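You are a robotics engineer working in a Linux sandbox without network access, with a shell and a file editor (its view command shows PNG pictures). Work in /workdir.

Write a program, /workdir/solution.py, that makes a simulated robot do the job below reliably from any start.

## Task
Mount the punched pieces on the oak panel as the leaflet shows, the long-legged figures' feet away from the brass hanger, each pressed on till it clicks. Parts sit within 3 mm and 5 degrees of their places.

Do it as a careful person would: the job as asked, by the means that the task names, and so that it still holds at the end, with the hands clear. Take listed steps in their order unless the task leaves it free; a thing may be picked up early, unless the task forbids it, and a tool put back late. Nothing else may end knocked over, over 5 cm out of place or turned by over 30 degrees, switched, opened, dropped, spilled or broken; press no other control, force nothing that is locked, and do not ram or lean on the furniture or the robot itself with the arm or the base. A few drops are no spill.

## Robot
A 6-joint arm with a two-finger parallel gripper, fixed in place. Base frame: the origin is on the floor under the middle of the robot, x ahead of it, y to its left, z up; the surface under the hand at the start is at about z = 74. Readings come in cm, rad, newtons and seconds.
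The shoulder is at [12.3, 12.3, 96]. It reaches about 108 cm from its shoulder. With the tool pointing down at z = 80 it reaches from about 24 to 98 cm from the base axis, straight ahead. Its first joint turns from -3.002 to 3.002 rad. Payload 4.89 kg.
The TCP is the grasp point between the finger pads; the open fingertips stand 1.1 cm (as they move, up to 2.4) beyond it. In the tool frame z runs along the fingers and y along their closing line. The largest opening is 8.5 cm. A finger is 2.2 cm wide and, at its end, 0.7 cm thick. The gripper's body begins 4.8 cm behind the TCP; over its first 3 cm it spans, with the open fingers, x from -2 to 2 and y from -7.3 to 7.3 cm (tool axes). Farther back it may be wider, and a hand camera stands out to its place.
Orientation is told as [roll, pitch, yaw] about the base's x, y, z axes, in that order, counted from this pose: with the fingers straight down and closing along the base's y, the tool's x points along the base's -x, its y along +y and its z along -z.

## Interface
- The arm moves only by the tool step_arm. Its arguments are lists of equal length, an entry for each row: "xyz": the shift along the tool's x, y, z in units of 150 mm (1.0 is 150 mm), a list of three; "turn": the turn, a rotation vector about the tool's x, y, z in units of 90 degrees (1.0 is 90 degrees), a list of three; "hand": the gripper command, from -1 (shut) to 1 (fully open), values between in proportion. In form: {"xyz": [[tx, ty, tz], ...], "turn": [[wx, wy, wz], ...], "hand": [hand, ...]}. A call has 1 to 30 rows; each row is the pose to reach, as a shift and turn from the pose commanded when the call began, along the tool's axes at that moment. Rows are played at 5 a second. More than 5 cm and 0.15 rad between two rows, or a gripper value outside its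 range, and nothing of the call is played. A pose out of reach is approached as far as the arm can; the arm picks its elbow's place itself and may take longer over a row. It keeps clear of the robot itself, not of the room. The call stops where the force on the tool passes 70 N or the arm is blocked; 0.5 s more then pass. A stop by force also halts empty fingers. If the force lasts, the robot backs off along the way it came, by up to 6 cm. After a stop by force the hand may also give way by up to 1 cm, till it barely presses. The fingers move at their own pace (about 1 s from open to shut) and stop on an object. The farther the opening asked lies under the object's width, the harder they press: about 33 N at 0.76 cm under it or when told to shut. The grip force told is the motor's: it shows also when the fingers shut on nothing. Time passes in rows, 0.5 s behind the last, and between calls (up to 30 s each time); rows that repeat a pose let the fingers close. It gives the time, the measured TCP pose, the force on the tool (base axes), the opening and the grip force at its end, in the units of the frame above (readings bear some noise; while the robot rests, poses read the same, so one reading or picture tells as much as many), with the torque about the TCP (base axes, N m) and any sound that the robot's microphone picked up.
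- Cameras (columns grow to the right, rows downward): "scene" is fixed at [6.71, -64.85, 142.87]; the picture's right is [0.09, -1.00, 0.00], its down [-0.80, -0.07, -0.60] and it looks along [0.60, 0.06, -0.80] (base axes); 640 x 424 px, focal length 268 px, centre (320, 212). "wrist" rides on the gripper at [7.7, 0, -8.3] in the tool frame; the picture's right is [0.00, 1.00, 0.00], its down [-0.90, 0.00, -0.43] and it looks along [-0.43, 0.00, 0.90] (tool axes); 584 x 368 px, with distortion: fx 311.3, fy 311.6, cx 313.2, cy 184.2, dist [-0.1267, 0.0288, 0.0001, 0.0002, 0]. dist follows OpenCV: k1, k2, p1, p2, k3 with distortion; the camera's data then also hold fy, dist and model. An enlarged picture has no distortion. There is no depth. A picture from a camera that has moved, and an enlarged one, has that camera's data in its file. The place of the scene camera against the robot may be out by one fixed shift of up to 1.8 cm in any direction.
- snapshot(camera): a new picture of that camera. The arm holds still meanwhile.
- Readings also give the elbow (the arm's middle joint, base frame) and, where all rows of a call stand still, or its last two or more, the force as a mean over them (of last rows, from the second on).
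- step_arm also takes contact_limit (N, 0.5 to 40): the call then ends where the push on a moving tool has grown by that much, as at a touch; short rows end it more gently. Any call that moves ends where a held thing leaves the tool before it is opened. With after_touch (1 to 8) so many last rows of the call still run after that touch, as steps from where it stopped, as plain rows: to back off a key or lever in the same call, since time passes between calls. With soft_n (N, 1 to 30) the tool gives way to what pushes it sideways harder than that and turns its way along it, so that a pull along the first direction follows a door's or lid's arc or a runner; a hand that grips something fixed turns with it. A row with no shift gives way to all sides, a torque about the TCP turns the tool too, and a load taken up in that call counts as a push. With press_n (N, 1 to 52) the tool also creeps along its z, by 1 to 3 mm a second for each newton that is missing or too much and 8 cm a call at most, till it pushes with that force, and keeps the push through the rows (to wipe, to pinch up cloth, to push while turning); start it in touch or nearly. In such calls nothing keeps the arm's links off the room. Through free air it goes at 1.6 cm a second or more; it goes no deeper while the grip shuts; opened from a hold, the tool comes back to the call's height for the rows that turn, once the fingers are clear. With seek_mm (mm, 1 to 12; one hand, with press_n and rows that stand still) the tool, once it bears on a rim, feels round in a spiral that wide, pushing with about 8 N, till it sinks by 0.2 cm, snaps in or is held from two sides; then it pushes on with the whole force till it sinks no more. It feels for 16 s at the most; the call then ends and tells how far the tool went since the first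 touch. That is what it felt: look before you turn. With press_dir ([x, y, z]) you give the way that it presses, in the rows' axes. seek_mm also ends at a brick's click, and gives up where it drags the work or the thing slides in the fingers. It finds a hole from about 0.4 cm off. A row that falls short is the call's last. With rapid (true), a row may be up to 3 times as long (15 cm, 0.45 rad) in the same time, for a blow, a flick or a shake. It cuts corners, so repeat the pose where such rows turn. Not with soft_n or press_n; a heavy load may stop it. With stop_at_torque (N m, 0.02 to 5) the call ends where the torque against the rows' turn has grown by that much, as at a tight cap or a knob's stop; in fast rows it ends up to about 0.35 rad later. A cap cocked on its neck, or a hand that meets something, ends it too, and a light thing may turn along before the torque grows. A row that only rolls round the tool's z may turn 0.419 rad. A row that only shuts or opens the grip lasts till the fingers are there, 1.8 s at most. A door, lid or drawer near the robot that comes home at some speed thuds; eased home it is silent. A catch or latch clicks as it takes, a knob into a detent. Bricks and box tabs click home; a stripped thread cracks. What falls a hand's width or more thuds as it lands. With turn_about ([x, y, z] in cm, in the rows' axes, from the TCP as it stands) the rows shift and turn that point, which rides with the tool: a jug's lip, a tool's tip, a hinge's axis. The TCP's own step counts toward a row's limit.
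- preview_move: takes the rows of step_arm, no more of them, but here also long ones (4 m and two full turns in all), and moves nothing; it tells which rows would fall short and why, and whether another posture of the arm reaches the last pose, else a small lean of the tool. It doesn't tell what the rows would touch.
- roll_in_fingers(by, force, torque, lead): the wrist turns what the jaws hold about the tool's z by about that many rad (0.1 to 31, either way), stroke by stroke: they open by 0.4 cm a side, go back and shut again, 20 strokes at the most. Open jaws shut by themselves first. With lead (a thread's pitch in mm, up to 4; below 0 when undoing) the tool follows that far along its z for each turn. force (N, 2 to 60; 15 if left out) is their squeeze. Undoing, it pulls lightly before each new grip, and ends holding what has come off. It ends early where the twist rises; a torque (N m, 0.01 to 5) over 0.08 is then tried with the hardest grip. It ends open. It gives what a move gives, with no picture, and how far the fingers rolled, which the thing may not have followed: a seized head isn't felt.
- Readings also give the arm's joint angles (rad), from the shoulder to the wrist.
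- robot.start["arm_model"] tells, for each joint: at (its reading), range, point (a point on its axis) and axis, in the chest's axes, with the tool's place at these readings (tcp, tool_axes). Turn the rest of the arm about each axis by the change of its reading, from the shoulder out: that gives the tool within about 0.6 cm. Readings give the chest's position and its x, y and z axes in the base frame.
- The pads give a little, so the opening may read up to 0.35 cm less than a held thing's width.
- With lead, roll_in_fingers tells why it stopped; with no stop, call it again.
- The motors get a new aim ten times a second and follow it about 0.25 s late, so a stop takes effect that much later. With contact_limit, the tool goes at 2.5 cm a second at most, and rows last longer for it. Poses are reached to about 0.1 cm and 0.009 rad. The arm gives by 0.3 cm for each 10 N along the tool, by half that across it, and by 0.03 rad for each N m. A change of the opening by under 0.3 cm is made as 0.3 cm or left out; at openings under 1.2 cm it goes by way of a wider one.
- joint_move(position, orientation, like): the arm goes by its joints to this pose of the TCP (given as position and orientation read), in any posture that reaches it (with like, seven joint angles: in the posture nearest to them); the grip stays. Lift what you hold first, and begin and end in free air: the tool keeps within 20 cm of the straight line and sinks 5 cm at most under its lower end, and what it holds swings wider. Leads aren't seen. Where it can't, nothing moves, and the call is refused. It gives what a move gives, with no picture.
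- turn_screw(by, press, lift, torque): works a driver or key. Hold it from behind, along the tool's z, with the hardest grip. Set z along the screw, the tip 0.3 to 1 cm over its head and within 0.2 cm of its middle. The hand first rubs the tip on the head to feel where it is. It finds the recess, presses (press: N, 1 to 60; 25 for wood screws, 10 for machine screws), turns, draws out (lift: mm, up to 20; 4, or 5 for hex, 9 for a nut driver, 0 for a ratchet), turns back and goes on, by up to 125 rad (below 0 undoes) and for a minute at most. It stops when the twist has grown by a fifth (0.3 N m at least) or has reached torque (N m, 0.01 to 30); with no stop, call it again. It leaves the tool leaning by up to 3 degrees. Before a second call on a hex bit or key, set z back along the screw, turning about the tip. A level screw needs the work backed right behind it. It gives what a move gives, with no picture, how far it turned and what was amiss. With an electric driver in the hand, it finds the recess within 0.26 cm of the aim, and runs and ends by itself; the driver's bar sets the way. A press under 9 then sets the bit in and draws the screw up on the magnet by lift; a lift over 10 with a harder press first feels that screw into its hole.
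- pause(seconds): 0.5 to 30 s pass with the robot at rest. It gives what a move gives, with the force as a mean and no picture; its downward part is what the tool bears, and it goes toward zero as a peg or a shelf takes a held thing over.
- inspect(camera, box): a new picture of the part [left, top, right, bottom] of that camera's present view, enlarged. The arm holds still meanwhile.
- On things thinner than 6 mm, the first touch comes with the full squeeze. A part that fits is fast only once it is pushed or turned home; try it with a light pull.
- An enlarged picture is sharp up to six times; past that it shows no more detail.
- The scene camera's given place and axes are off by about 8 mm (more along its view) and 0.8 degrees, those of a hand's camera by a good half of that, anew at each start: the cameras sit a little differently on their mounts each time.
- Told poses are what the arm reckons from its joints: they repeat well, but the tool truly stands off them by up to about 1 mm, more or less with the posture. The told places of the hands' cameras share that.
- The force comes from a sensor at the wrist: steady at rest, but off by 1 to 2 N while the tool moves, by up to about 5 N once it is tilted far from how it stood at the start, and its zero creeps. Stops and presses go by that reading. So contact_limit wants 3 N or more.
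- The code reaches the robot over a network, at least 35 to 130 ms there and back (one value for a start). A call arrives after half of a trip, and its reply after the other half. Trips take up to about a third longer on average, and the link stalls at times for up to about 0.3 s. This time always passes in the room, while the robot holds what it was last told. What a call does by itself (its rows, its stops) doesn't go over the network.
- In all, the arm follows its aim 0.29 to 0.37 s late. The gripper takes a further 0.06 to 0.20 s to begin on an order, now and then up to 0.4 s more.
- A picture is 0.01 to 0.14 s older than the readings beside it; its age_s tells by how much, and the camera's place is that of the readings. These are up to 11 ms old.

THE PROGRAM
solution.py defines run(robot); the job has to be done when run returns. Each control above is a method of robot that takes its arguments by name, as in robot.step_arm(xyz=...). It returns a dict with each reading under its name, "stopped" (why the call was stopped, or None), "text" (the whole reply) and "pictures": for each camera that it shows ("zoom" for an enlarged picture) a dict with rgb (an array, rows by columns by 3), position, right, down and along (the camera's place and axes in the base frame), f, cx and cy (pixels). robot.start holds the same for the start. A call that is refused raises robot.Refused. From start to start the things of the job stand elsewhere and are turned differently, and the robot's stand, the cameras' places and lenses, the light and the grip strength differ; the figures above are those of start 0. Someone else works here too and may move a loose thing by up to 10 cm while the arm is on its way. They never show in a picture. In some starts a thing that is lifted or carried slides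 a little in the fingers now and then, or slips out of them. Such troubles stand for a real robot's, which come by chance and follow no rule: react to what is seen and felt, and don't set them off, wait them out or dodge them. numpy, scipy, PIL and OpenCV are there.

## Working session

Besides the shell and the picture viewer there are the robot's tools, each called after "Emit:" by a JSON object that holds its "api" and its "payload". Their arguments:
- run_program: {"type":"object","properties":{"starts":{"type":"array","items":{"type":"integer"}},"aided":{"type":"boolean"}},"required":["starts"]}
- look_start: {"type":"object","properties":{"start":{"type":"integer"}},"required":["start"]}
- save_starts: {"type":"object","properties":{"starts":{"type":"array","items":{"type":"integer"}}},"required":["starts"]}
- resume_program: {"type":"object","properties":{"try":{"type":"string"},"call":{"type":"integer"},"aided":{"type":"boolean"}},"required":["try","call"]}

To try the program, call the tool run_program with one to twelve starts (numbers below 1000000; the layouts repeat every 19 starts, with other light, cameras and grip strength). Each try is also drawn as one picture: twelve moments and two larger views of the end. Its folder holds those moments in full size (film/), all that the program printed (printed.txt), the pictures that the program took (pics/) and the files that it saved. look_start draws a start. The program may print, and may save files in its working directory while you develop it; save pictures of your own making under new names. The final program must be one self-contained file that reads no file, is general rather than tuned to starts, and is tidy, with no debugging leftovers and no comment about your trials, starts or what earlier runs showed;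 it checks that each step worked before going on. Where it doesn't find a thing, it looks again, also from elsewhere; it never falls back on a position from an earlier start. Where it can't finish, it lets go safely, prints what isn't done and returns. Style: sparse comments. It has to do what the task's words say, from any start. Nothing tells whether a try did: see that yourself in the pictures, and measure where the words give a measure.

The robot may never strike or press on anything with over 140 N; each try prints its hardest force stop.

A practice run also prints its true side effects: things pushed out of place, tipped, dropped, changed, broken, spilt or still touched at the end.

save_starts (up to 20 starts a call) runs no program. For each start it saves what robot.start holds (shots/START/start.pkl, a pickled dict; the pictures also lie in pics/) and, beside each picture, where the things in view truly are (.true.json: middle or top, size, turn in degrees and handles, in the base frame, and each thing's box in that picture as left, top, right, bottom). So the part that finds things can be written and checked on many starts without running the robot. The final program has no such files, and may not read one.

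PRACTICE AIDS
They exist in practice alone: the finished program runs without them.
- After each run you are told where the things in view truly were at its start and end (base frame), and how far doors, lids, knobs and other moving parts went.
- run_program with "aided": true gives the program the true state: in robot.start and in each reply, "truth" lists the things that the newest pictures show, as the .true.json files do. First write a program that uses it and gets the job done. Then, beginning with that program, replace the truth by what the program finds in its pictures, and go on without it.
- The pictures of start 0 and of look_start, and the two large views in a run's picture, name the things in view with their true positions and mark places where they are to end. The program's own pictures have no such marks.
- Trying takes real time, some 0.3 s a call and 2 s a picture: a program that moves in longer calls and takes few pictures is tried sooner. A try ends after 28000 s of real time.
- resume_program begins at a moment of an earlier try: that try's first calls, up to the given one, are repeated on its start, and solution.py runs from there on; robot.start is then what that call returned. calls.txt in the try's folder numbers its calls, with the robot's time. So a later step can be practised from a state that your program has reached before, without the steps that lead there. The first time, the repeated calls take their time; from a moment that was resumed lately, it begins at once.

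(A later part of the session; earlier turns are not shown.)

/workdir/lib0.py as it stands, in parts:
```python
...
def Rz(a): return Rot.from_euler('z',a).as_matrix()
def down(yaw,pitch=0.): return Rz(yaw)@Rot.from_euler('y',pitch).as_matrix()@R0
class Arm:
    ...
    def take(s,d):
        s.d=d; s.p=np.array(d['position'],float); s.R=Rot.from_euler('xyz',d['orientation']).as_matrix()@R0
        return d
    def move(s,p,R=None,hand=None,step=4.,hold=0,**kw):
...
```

View /workdir/runs/003_start1/film.png

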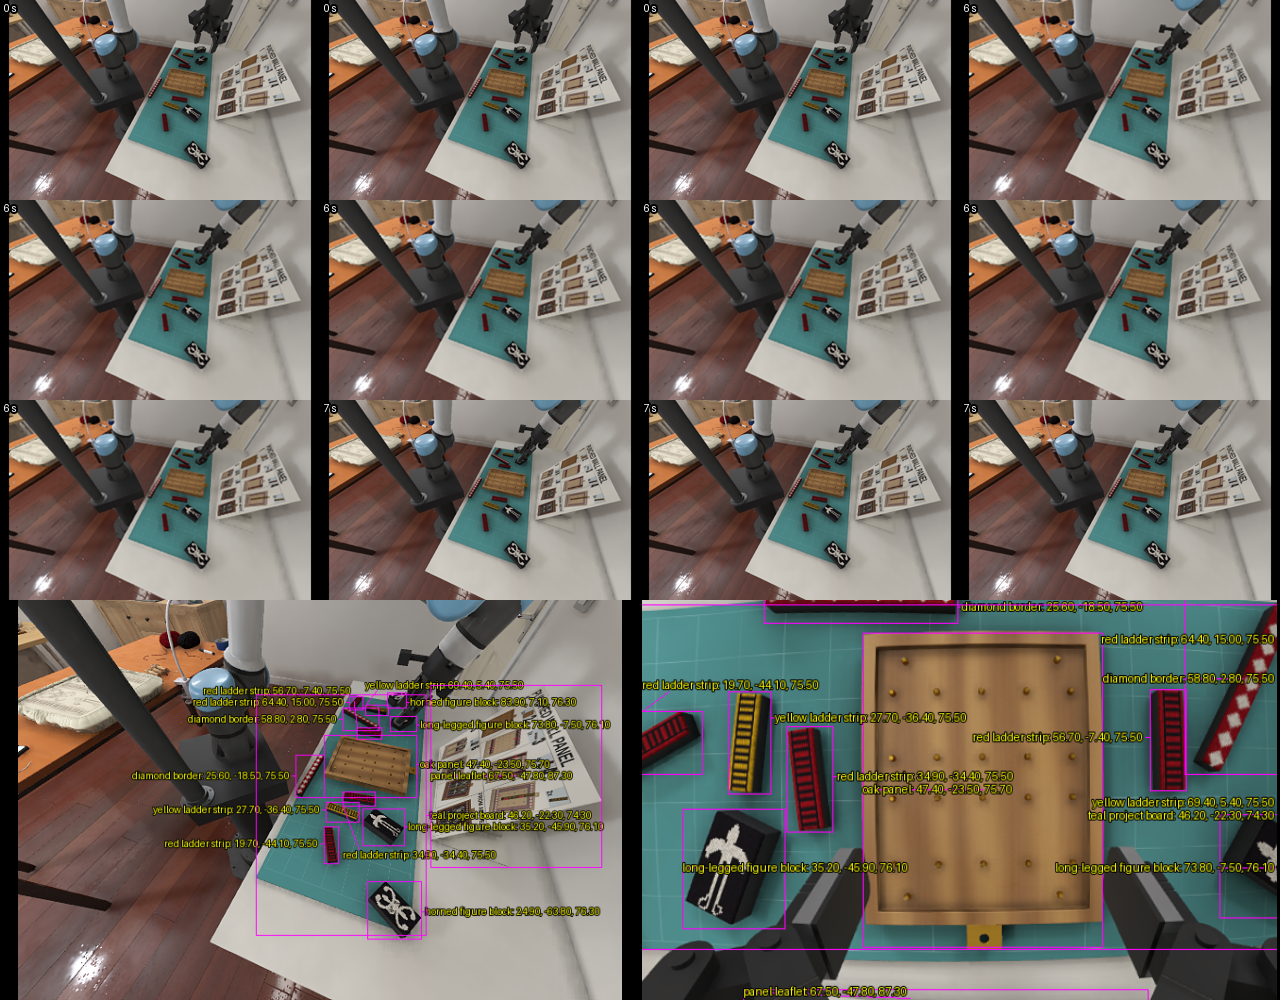

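```bash
cd /workdir; cat > mont.py <<'E'
import sys
from PIL import Image, ImageDraw
out,cols,scale=sys.argv[1],int(sys.argv[2]),float(sys.argv[3]); fs=sys.argv[4:]
rot=False
if fs[0]=='-r': rot=True; fs=fs[1:]
ims=[Image.open(f).convert('RGB') for f in fs]
if rot: ims=[i.rotate(180) for i in ims]
ims=[i.resize((int(i.width*scale),int(i.height*scale)),Image.LANCZOS) for i in ims]
w=max(i.width for i in ims);h=max(i.height for i in ims)
W=Image.new('RGB',(w*cols,h*((len(ims)+cols-1)//cols)))
for k,i in enumerate(ims):
    ImageDraw.Draw(i).text((2,2),fs[k][-28:],fill=(255,255,0))
    W.paste(i,(w*(k%cols),h*(k//cols)))
W.save(out)
E
python3 mont.py pics/a.png 2 1.5 -r runs/003_start1/pics/00{2,3,7,6,5,4}_*.png;python3 mont.py pics/b.png 2 1.5 runs/003_start1/pics/01{0,1,3,4}_*.png
```

```text
(no output)
```

View /workdir/pics/a.png

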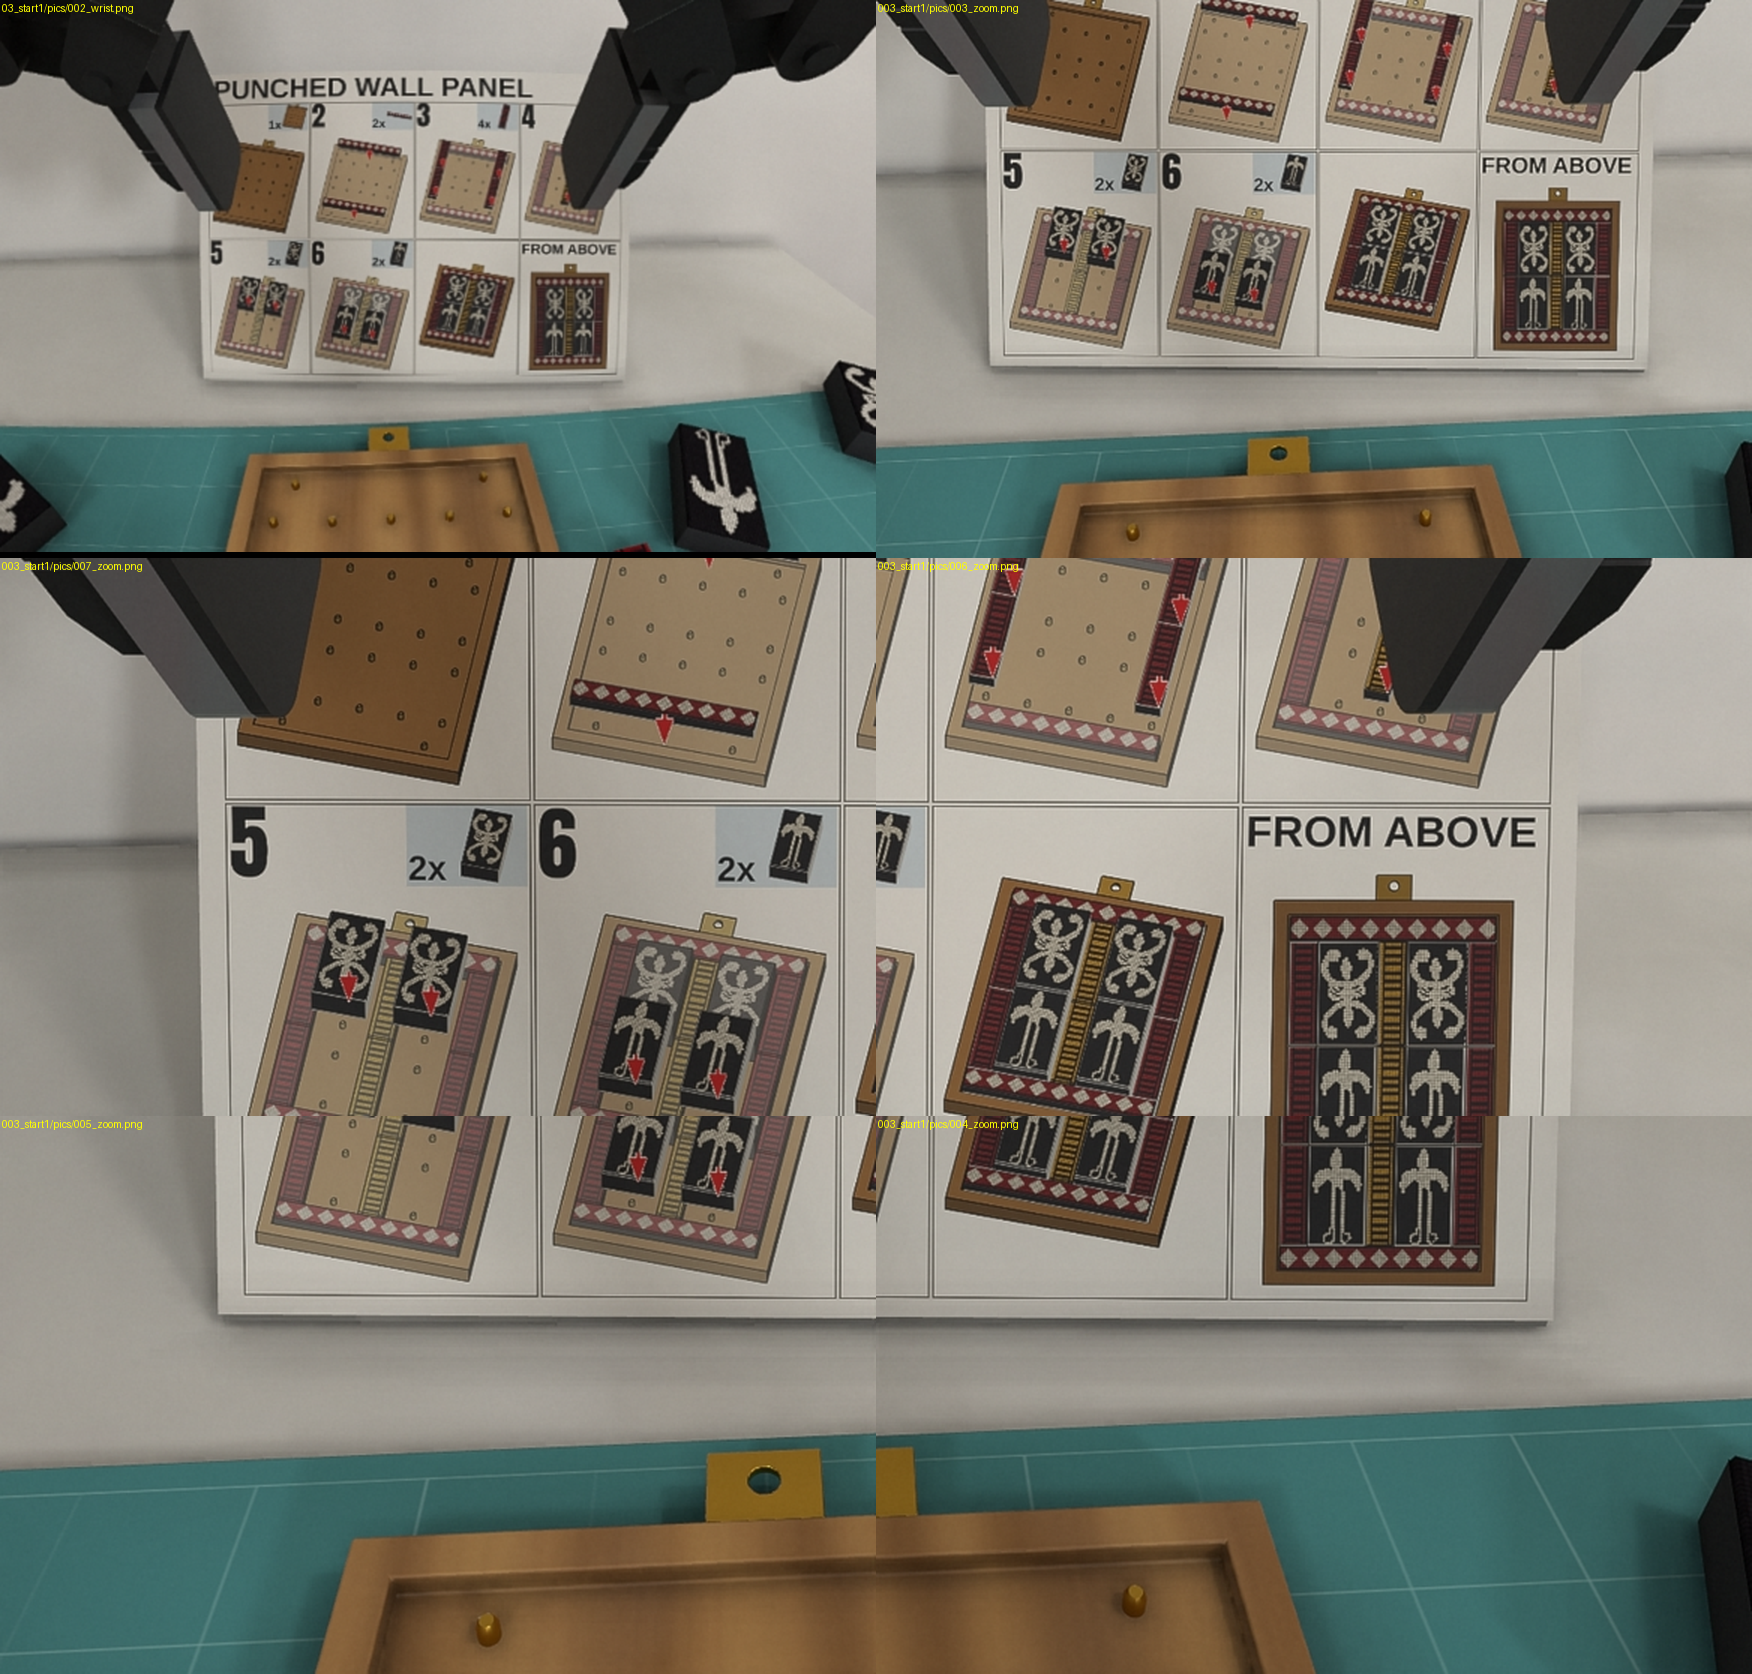

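View /workdir/pics/b.png

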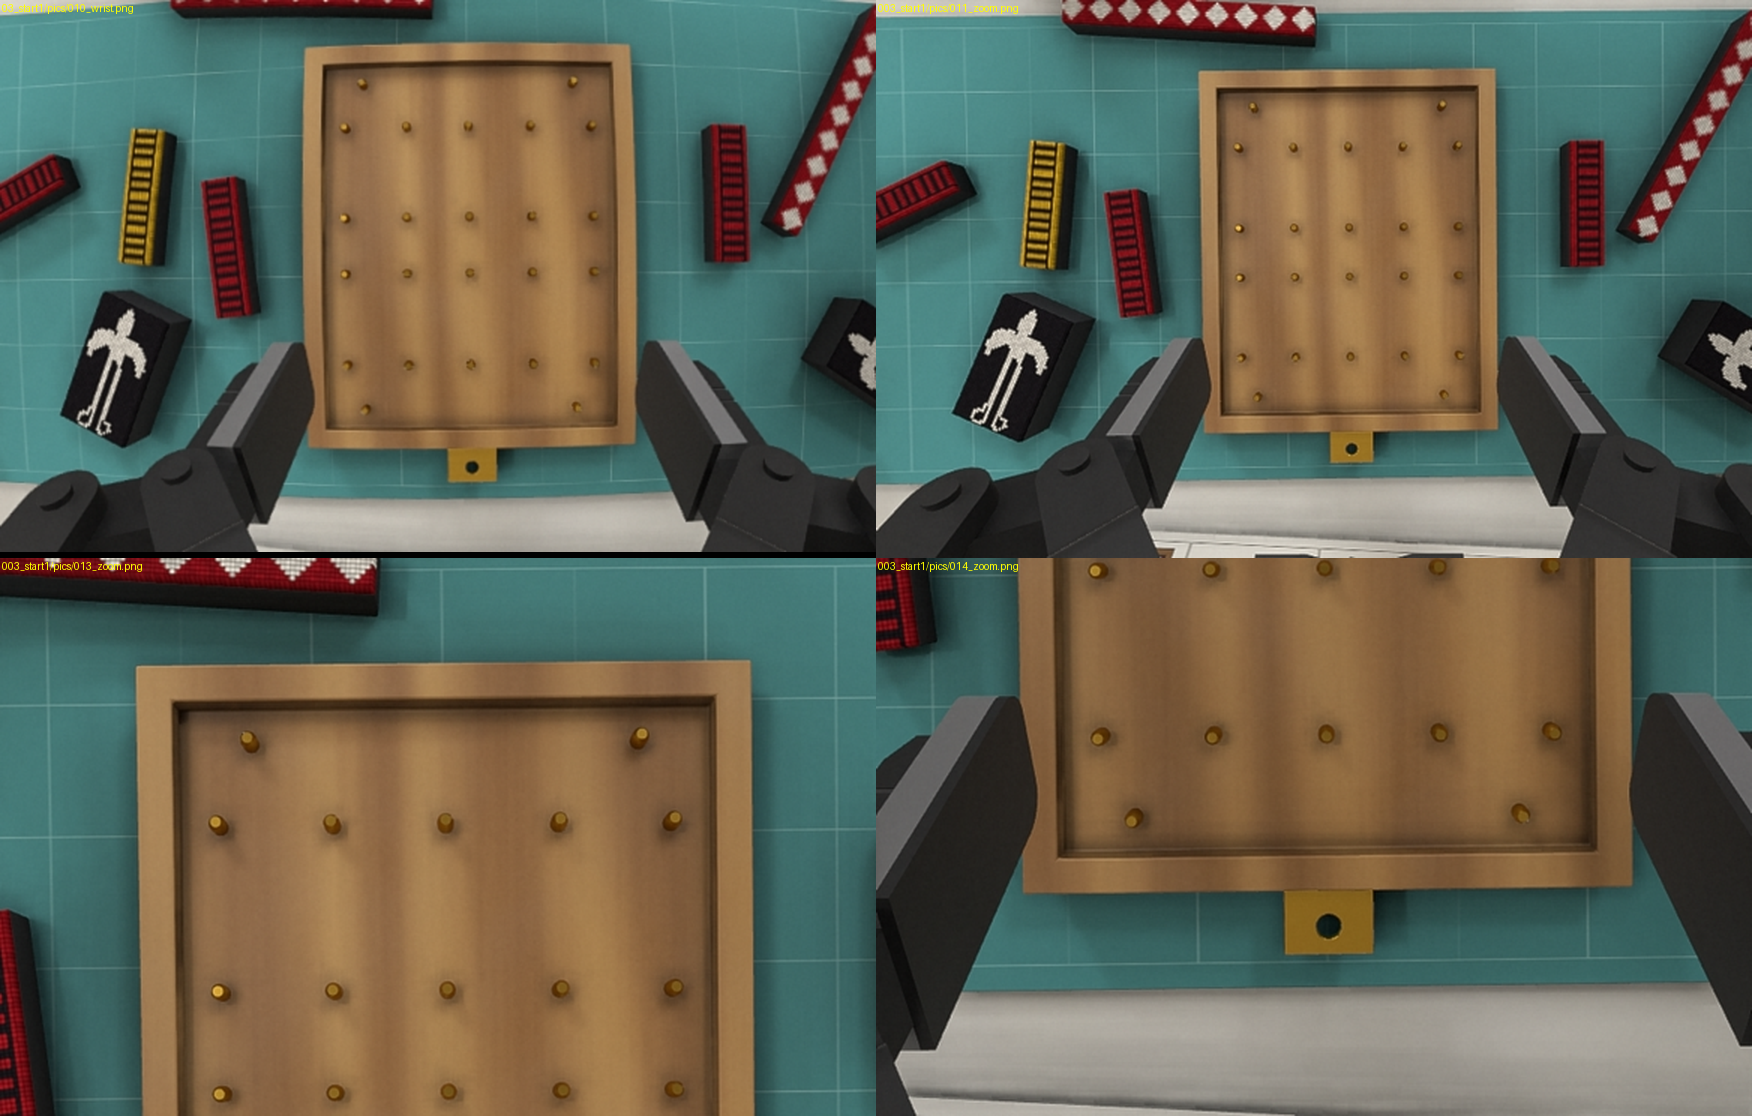

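```bash
cd /workdir; cat >> lib0.py <<'E'
CAM=np.array([7.7,0,-8.3]); AL=np.array([-0.43,0,0.903])
def view_pose(target,dist,yaw,pitch):
    R=down(yaw,pitch); return np.array(target)-R@(CAM+AL*dist),R
def proj(pic,P):
    M=np.array([pic['right'],pic['down'],pic['along']]); q=(np.atleast_2d(P)-pic['position'])@M.T
    x=q[:,:2]/q[:,2:]; 
    if 'dist' in pic:
        r=(x**2).sum(1,keepdims=True); x=x*(1+pic['dist'][0]*r+pic['dist'][1]*r*r)
    return x*pic['f']+[pic['cx'],pic['cy']]
E
cat lib0.py > solution.py; cat >> solution.py <<'E'
def run(robot):
    a=Arm(robot)
    T=robot.start['truth']
    out=[]
    def shot(tag,box=None):
        d=robot.snapshot(camera='wrist') if box is None else robot.inspect(camera='wrist',box=box)
        p=list(d['pictures'].values())[0]; out.append((tag,p,a.d['position'],a.d['orientation'],a.d['finger_gap'])); return p
    C=np.array([46.6,-22.7,76.])
    for dist,yaw,pitch in ((30,-45,25),(30,-45,0),(28,15,0),(28,75,0),(24,45,25),(28,-105,0),(28,-165,0),(22,-135,20),(20,-45,0)):
        p,R=view_pose(C,dist,np.radians(yaw),np.radians(pitch))
        a.move(p,R,hold=3); shot('panel')
        shot('panelz',[170,60,460,245])
    for hand,xy in ((-1,C[:2]+Rz(-np.pi*.75)[:2,:2]@[2,4.8]),(-1,[42,-8]),(-0.48,[42,-8]),(-0.41,[42,-8]),(-0.15,[42,-8]),(0.27,[42,-8]),(0.55,[42,-8]),(1,[42,-8])):
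        if xy[0]==42: xy=[47,-2]
        a.move([xy[0],xy[1],82],down(-np.pi/4),hand=hand,hold=6); f0=a.d['mean force']
        shot('fing')
        d=a.move([xy[0],xy[1],75],step=0.25,contact_limit=4)
        print(hand,d['stopped'],d['position'],d['wrist_force'],d['finger_gap'])
        d=a.take(robot.pause(seconds=0.6)); print('   ',d['position'],d['wrist_force'],d.get('mean force'),f0,d['finger_gap'])
        a.move([xy[0],xy[1],82])
    for t in T:
        if t['name'] in('oak panel','teal project board','panel leaflet'): continue
        c=np.array(t['centre']); c[2]=t['foot_top_z'][1]
        la=np.radians(t['yaw'])+(0 if t['size'][0]>t['size'][1] else np.pi/2)
        rad=np.arctan2(c[1],c[0]-6)
        yaw=la+np.pi/2; yaw=rad+(yaw-rad+np.pi/2)%np.pi-np.pi/2
        p,R=view_pose(c,22,yaw,0.44); p=p+Rz(yaw)@[2,0,0]
        d=a.move(p,R,hold=3); print(t['name'],d['stopped'],np.round(a.p-p,2))
        pic=shot(t['name'])
        L=max(t['size'][:2])/2+1;W=min(t['size'][:2])/2+1
        uv=proj(pic,np.array([c+Rz(la)@[i*L,j*W,0] for i in(-1,1) for j in(-1,1)]))
        lo=uv.min(0);hi=uv.max(0)
        shot(t['name']+' z',[int(lo[0]),int(lo[1]),int(hi[0]),int(hi[1])])
        if 'border' in t['name']:
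            m=(lo[0]+hi[0])/2
            shot(t['name']+' z',[int(lo[0]),int(lo[1]),int(m+10),int(hi[1])]);shot(t['name']+' z',[int(m-10),int(lo[1]),int(hi[0]),int(hi[1])])
    pickle.dump(out,open('out.pkl','wb'))
E
```

```text
(no output)
```

Emit:
{"api": "run_program", "payload": {"starts": [1], "aided": true}}

```text
start 1: the program crashed; ended at 141 s after 95 calls; force stops 0; side effects: none; picture: runs/004_start1/film.png
truly, at the start (base frame, cm): oak panel middle [47.4, -23.5, 75.7], turned -135.0 degrees; diamond border middle [58.8, 2.8, 75.5], turned 106.0 degrees; diamond border middle [25.6, -18.5, 75.5], turned 42.0 degrees; red ladder strip middle [56.7, -7.4, 75.5], turned -135.0 degrees; red ladder strip middle [64.4, 15.0, 75.5], turned 126.0 degrees; red ladder strip middle [19.7, -44.1, 75.5], turned -20.0 degrees; red ladder strip middle [34.9, -34.4, 75.5], turned -128.0 degrees; yellow ladder strip middle [69.4, 5.4, 75.5], turned -139.0 degrees; yellow ladder strip middle [27.7, -36.4, 75.5], turned 40.0 degrees; horned figure block middle [83.9, 7.1, 76.3], turned 82.0 degrees; horned figure block middle [24.9, -63.8, 76.3], turned 14.0 degrees; long-legged figure block middle [73.8, -7.5, 76.1], turned 104.0 degrees; long-legged figure block middle [35.2, -45.9, 76.1], turned 21.0 degrees; teal project board middle [46.2, -22.3, 74.3], turned -135.0 degrees; panel leaflet middle [67.5, -47.8, 87.3], turned -138.0 degrees
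truly, at the end (base frame, cm): oak panel middle [47.4, -23.5, 75.7], turned -135.0 degrees; diamond border middle [58.8, 2.8, 75.5], turned 106.0 degrees; diamond border middle [25.6, -18.5, 75.5], turned 42.0 degrees; red ladder strip middle [56.7, -7.4, 75.5], turned -135.0 degrees; red ladder strip middle [19.7, -44.1, 75.5], turned -20.0 degrees; red ladder strip middle [34.9, -34.4, 75.5], turned -128.0 degrees; yellow ladder strip middle [69.4, 5.4, 75.5], turned -139.0 degrees; yellow ladder strip middle [27.7, -36.4, 75.5], turned 40.0 degrees; horned figure block middle [83.9, 7.1, 76.3], turned 82.0 degrees; horned figure block middle [24.9, -63.8, 76.3], turned 14.0 degrees; long-legged figure block middle [73.8, -7.5, 76.1], turned 104.0 degrees; long-legged figure block middle [35.2, -45.9, 76.1], turned 21.0 degrees; teal project board middle [46.2, -22.3, 74.3], turned -135.0 degrees; panel leaflet middle [67.5, -47.8, 87.3], turned -138.0 degrees
0.1, 0.3, 2.0] 2.48
    [47.02, -1.95, 76.96] [0.2, -0.1, 0.7] [0.19, -0.07, 0.83] [0.16, -0.07, -0.04] 2.48
-0.15 stopped in row 24: the force on the tool changed by as much as was asked; the commanded pose now lies on the row's line, as far along as the tool got [46.99, -2.09, 76.87] [-0.3, -0.2, 0.8] 3.6
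    [47.0, -2.09, 76.87] [-0.1, -0.2, 0.8] [-0.06, -0.09, 0.79] [-0.03, 0.1, -0.25] 3.6
0.27 stopped in row 25: the force on the tool changed by as much as was asked; the commanded pose now lies on the row's line, as far along as the tool got [47.01, -1.97, 76.59] [0.1, -0.1, 0.4] 5.4
    [47.01, -1.97, 76.58] [-0.1, -0.2, 0.4] [0.07, -0.04, 0.61] [-0.12, 0.07, -0.01] 5.4
0.55 stopped in row 25: the force on the tool changed by as much as was asked; the commanded pose now lies on the row's line, as far along as the tool got [46.97, -2.06, 76.3] [-0.3, 0.2, 1.6] 6.6
    [46.97, -2.06, 76.3] [-0.4, -0.3, 1.2] [-0.36, 0.0, 1.22] [-0.29, 0.05, -0.33] 6.6
1 stopped in row 19: the force on the tool changed by as much as was asked; the commanded pose now lies on the row's line, as far along as the tool got [47.01, -1.92, 77.91] [-0.1, 1.0, 2.1] 8.52
    [47.01, -1.92, 77.91] [-0.1, 0.6, 1.0] [-0.18, 0.59, 1.25] [-0.05, 0.11, -0.08] 8.52
diamond border None [-0.06  0.12 -0.02]
diamond border None [ 0.06 -0.12 -0.02]
red ladder strip None [ 0.06  0.08 -0.01]
red ladder strip None [-0.02  0.08  0.01]
red ladder strip None [ 0.26 -0.13  0.04]
red ladder strip None [ 0.19 -0.09 -0.01]
yellow ladder strip None [-0.03  0.13 -0.02]
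yellow ladder strip None [2.343e+01 2.284e+01 1.000e-02]
Traceback (most recent call last):
  File "solution.py", line 66, in run
    shot(t['name']+' z',[int(lo[0]),int(lo[1]),int(hi[0]),int(hi[1])])
    ~~~~^^^^^^^^^^^^^^^^^^^^^^^^^^^^^^^^^^^^^^^^^^^^^^^^^^^^^^^^^^^^^^
  File "solution.py", line 39, in shot
    d=robot.snapshot(camera='wrist') if box is None else robot.inspect(camera='wrist',box=box)
                                                         ~~~~~~~~~~~~~^^^^^^^^^^^^^^^^^^^^^^^^
Refused: 619 is not a number from 0 to 584
```

```bash
cd /workdir; sed 's/the force on the tool changed.*tool got//' runs/004_start1/printed.txt | head -18; tail -22 runs/004_start1/calls.txt; ls runs/004_start1/pics/*.png | xargs -n1 basename | tr '\n' ' '
```

```text
-1 stopped in row 16:  [48.6, -27.5, 78.52] [-0.5, 0.3, 0.7] 0.0
    [48.61, -27.5, 78.52] [-0.3, 0.3, 0.5] [-0.17, 0.07, 0.59] [0.2, -0.3, -0.17] 0.0
-1 stopped in row 22:  [46.92, -2.03, 76.92] [-0.5, 0.3, 1.7] 0.0
    [46.92, -2.03, 76.92] [-0.1, 0.0, 0.5] [-0.1, 0.05, 0.71] [0.25, 0.04, -0.02] 0.0
-0.48 stopped in row 22:  [47.01, -1.98, 76.97] [0.1, 0.1, 1.1] 2.2
    [47.01, -1.98, 76.97] [0.1, 0.1, 1.1] [-0.01, -0.04, 1.05] [0.16, -0.11, 0.11] 2.2
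-0.41 stopped in row 23:  [47.02, -1.95, 76.96] [-0.1, 0.3, 2.0] 2.48
    [47.02, -1.95, 76.96] [0.2, -0.1, 0.7] [0.19, -0.07, 0.83] [0.16, -0.07, -0.04] 2.48
-0.15 stopped in row 24:  [46.99, -2.09, 76.87] [-0.3, -0.2, 0.8] 3.6
    [47.0, -2.09, 76.87] [-0.1, -0.2, 0.8] [-0.06, -0.09, 0.79] [-0.03, 0.1, -0.25] 3.6
0.27 stopped in row 25:  [47.01, -1.97, 76.59] [0.1, -0.1, 0.4] 5.4
    [47.01, -1.97, 76.58] [-0.1, -0.2, 0.4] [0.07, -0.04, 0.61] [-0.12, 0.07, -0.01] 5.4
0.55 stopped in row 25:  [46.97, -2.06, 76.3] [-0.3, 0.2, 1.6] 6.6
    [46.97, -2.06, 76.3] [-0.4, -0.3, 1.2] [-0.36, 0.0, 1.22] [-0.29, 0.05, -0.33] 6.6
1 stopped in row 19:  [47.01, -1.92, 77.91] [-0.1, 1.0, 2.1] 8.52
    [47.01, -1.92, 77.91] [-0.1, 0.6, 1.0] [-0.18, 0.59, 1.25] [-0.05, 0.11, -0.08] 8.52
diamond border None [-0.06  0.12 -0.02]
diamond border None [ 0.06 -0.12 -0.02]
73 113.2 s step_arm
74 113.3 s snapshot
75 113.4 s inspect
76 113.5 s inspect
77 113.6 s inspect
78 117.3 s step_arm
79 117.4 s snapshot
80 117.5 s inspect
81 121.4 s step_arm
82 121.5 s snapshot
83 121.6 s inspect
84 126.6 s step_arm
85 126.7 s snapshot
86 126.8 s inspect
87 130.9 s step_arm
88 131.0 s snapshot
89 131.1 s inspect
90 136.8 s step_arm
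91 136.9 s snapshot
92 137.0 s inspect
93 140.3 s step_arm
94 140.4 s snapshot
000_scene.png 000_wrist.png 002_wrist.png 003_zoom.png 006_wrist.png 007_zoom.png 009_wrist.png 010_zoom.png 013_wrist.png 014_zoom.png 016_wrist.png 017_zoom.png 020_wrist.png 021_zoom.png 023_wrist.png 024_zoom.png 027_wrist.png 028_zoom.png 030_wrist.png 031_zoom.png 034_wrist.png 040_wrist.png 046_wrist.png 052_wrist.png 058_wrist.png 064_wrist.png 070_wrist.png 076_wrist.png 082_wrist.png 084_zoom.png 085_zoom.png 086_zoom.png 088_wrist.png 089_zoom.png 090_zoom.png 091_zoom.png 094_wrist.png 095_zoom.png 097_wrist.png 098_zoom.png 101_wrist.png 102_zoom.png 104_wrist.png 105_zoom.png 108_wrist.png 109_zoom.png 111_wrist.png 
```

```bash
cd /workdir; cat lib0.py > solution.py; cat >> solution.py <<'E'
def run(robot):
    a=Arm(robot)
    T=robot.start['truth']
    def shot(tag,box=None):
        d=robot.snapshot(camera='wrist') if box is None else robot.inspect(camera='wrist',box=box)
        return list(d['pictures'].values())[0]
    a.move([45,-10,100],down(0.9))
    a.move([45,-10,100],down(2.0))
    d=a.move([45,-10,100],down(3.0)); print(d['text'])
    a.cp=a.p.copy();a.cR=a.R.copy()
    d=a.move([45,-10,100],down(0.9)); print(d['text'])
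    for t in T[8:]:
        if t['name'] in('oak panel','teal project board','panel leaflet'): continue
        c=np.array(t['centre']); c[2]=t['foot_top_z'][1]
        la=np.radians(t['yaw'])+(0 if t['size'][0]>t['size'][1] else np.pi/2)
        rad=np.arctan2(c[1],c[0]-6)
        a.move([50,-15,95],down(-0.5))
        yaw=la+np.pi/2; yaw=rad+(yaw-rad+np.pi/2)%np.pi-np.pi/2
        p,R=view_pose(c,22,yaw,0.44); p=p+Rz(yaw)@[2,0,0]
        d=a.move(p,R,hold=3); print(t['name'],d['stopped'],np.round(a.p-p,2))
        pic=shot(t['name'])
        L=max(t['size'][:2])/2+1;W=min(t['size'][:2])/2+1
        uv=proj(pic,np.array([c+Rz(la)@[i*L,j*W,0] for i in(-1,1) for j in(-1,1)]))
        lo=uv.min(0);hi=uv.max(0)
        shot(t['name']+' z',[int(lo[0]),int(lo[1]),int(hi[0]),int(hi[1])])
    a.move([50,-15,95],down(-0.5),hold=3)
    p0=np.array([50,-15,95.])
    for dv in ([0,0,0],[0,.05,0],[0,.1,0],[0,.15,0],[0,.2,0],[0,.3,0],[0,.25,0],[0,.2,0],[0,.1,0],[0,0,0],[0,-.1,0],[0,-.1,-1],[0,-.1,-2],[0,-.1,-4],[.05,-.1,-4],[.1,-.1,-4],[.2,-.1,-4],[.15,-.1,-4],[.1,-.1,-4],[0,-.1,-4]):
        d=a.move(p0+dv,hold=2); print(dv,np.round(a.p-p0-dv,2),d['orientation'])
    for dy in (.005,.01,.02,.03,.025,.02,.01,0):
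        d=a.move(p0+dv,down(-.5+dy),hold=2); print(dy,np.round(a.p-p0-dv,2),d['orientation'])
E
python3 mont.py pics/a.png 3 1 runs/004_start1/pics/{034,046,052,058,064,070,076}_*.png runs/004_start1/pics/{006,013}_*.png
```

```text
(no output)
```

Emit:
{"api": "run_program", "payload": {"starts": [1], "aided": true}}

```text
start 1: the program ran to its end; ended at 83 s after 53 calls; force stops 0; side effects: none; picture: runs/005_start1/film.png
truly, at the start (base frame, cm): oak panel middle [47.4, -23.5, 75.7], turned -135.0 degrees; diamond border middle [58.8, 2.8, 75.5], turned 106.0 degrees; diamond border middle [25.6, -18.5, 75.5], turned 42.0 degrees; red ladder strip middle [56.7, -7.4, 75.5], turned -135.0 degrees; red ladder strip middle [64.4, 15.0, 75.5], turned 126.0 degrees; red ladder strip middle [19.7, -44.1, 75.5], turned -20.0 degrees; red ladder strip middle [34.9, -34.4, 75.5], turned -128.0 degrees; yellow ladder strip middle [69.4, 5.4, 75.5], turned -139.0 degrees; yellow ladder strip middle [27.7, -36.4, 75.5], turned 40.0 degrees; horned figure block middle [83.9, 7.1, 76.3], turned 82.0 degrees; horned figure block middle [24.9, -63.8, 76.3], turned 14.0 degrees; long-legged figure block middle [73.8, -7.5, 76.1], turned 104.0 degrees; long-legged figure block middle [35.2, -45.9, 76.1], turned 21.0 degrees; teal project board middle [46.2, -22.3, 74.3], turned -135.0 degrees; panel leaflet middle [67.5, -47.8, 87.3], turned -138.0 degrees
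truly, at the end (base frame, cm): oak panel middle [47.4, -23.5, 75.7], turned -135.0 degrees; diamond border middle [58.8, 2.8, 75.5], turned 106.0 degrees; diamond border middle [25.6, -18.5, 75.5], turned 42.0 degrees; red ladder strip middle [56.7, -7.4, 75.5], turned -135.0 degrees; red ladder strip middle [64.4, 15.0, 75.5], turned 126.0 degrees; red ladder strip middle [19.7, -44.1, 75.5], turned -20.0 degrees; red ladder strip middle [34.9, -34.4, 75.5], turned -128.0 degrees; yellow ladder strip middle [69.4, 5.4, 75.5], turned -139.0 degrees; yellow ladder strip middle [27.7, -36.4, 75.5], turned 40.0 degrees; horned figure block middle [83.9, 7.1, 76.3], turned 82.0 degrees; horned figure block middle [24.9, -63.8, 76.3], turned 14.0 degrees; long-legged figure block middle [73.8, -7.5, 76.1], turned 104.0 degrees; long-legged figure block middle [35.2, -45.9, 76.1], turned 21.0 degrees; teal project board middle [46.2, -22.3, 74.3], turned -135.0 degrees; panel leaflet middle [67.5, -47.8, 87.3], turned -138.0 degrees
ch, approached as far as the arm can: row 5 (row 5: joint 6 at its end (1 is at the shoulder); short by 0.2 cm and 0.157 rad)
joints allow a turn about the tool's z of: [6.109, 0.0]
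chest position: [0.0, -0.02, 96.0]
chest axes: [[1.0, 0.0, 0.0], [0.0, 1.0, 0.0], [0.0, 0.0, 1.0]]
clock: 9.2
position: [44.97, -10.03, 99.99]
orientation: [0.002, 0.0, 0.899]
wrist_force: [0.1, 0.2, 0.2]
torque: [-0.03, 0.01, 0.01]
finger_gap: 8.52
finger_force: 0.0
joint angles: [-0.592, -0.209, 0.0, 2.129, 1.916, 1.571, -1.491]
elbow: [-1.02, 5.5, 137.59]
joints allow a turn about the tool's z of: [4.538, -1.571]
chest position: [0.0, -0.02, 96.0]
chest axes: [[1.0, 0.0, 0.0], [0.0, 1.0, 0.0], [0.0, 0.0, 1.0]]
yellow ladder strip None [-0.08  0.02  0.1 ]
horned figure block None [-0.01 -0.09 -0.07]
horned figure block None [-0.17 -0.01  0.15]
long-legged figure block None [-0.04 -0.06 -0.07]
long-legged figure block None [-0.09  0.03  0.06]
[0, 0, 0] [-0.03 -0.01 -0.01] [-0.002, -0.002, -0.501]
[0, 0.05, 0] [-0.03 -0.06 -0.01] [-0.002, -0.002, -0.499]
[0, 0.1, 0] [ 0.01 -0.04 -0.01] [-0.002, -0.002, -0.499]
[0, 0.15, 0] [ 0.01 -0.09 -0.01] [-0.002, -0.002, -0.499]
[0, 0.2, 0] [-0.02  0.01  0.01] [-0.002, -0.002, -0.499]
[0, 0.3, 0] [0.02 0.   0.  ] [-0.002, -0.002, -0.499]
[0, 0.25, 0] [-0.02 -0.05  0.01] [-0.002, -0.002, -0.501]
[0, 0.2, 0] [-0.02 -0.    0.01] [-0.002, -0.002, -0.499]
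[0, 0.1, 0] [ 0.04 -0.03  0.01] [-0.002, -0.002, -0.501]
[0, 0, 0] [-0.03 -0.04 -0.02] [-0.002, -0.002, -0.499]
[0, -0.1, 0] [-0.04 -0.01  0.02] [-0.002, -0.002, -0.499]
[0, -0.1, -1] [ 0.02 -0.03 -0.04] [-0.002, -0.002, -0.499]
[0, -0.1, -2] [-0.01 -0.04  0.02] [-0.002, -0.002, -0.499]
[0, -0.1, -4] [ 0.   -0.02 -0.04] [-0.002, -0.002, -0.499]
[0.05, -0.1, -4] [-0.06 -0.02 -0.03] [-0.002, -0.002, -0.499]
[0.1, -0.1, -4] [-0.02 -0.07 -0.03] [-0.002, -0.002, -0.499]
[0.2, -0.1, -4] [ 0.01 -0.02 -0.03] [-0.002, -0.002, -0.499]
[0.15, -0.1, -4] [ 0.06 -0.02 -0.02] [-0.002, -0.002, -0.501]
[0.1, -0.1, -4] [-0.02 -0.05 -0.03] [-0.002, -0.002, -0.499]
[0, -0.1, -4] [-0.02 -0.02 -0.04] [-0.002, -0.002, -0.499]
0.005 [-0.01 -0.02 -0.04] [-0.002, -0.002, -0.499]
0.01 [-0.01 -0.01 -0.04] [-0.002, -0.002, -0.49]
0.02 [-0.01 -0.01 -0.04] [-0.002, -0.002, -0.481]
0.03 [-0.01 -0.01 -0.04] [-0.002, -0.002, -0.473]
0.025 [-0.01 -0.01 -0.04] [-0.002, -0.002, -0.473]
0.02 [-0.01 -0.01 -0.04] [-0.002, -0.002, -0.482]
0.01 [-0.01 -0.01 -0.04] [-0.002, -0.002, -0.49]
0 [-0.01 -0.01 -0.04] [-0.002, -0.002, -0.499]
```

View /workdir/pics/a.png

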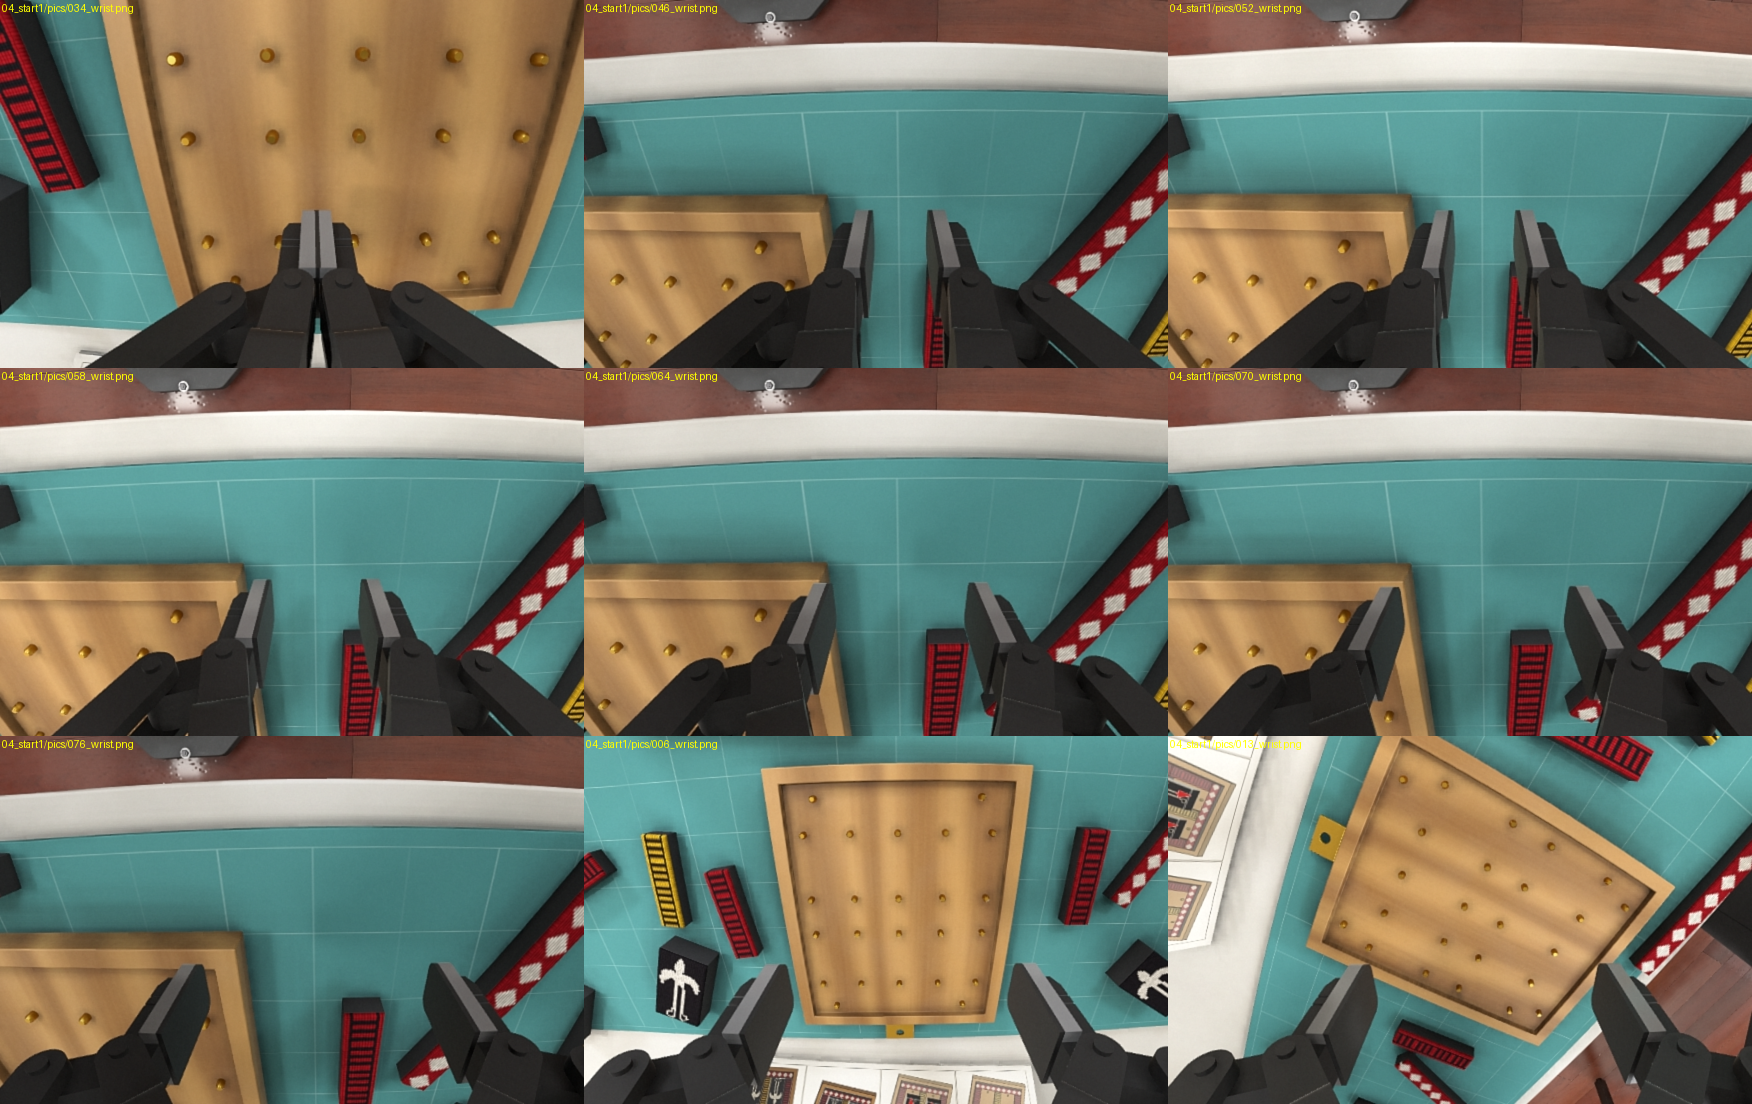

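```bash
cd /workdir; grep -i "reach" runs/005_start1/printed.txt; python3 mont.py pics/a.png 3 1.1 runs/004_start1/pics/{084,085,086,095,098,102,109}_*.png runs/005_start1/pics/*zoom.png
```

```text
out of reach, approached as far as the arm can: row 5 (row 5: joint 6 at its end (1 is at the shoulder); short by 0.2 cm and 0.157 rad)
```

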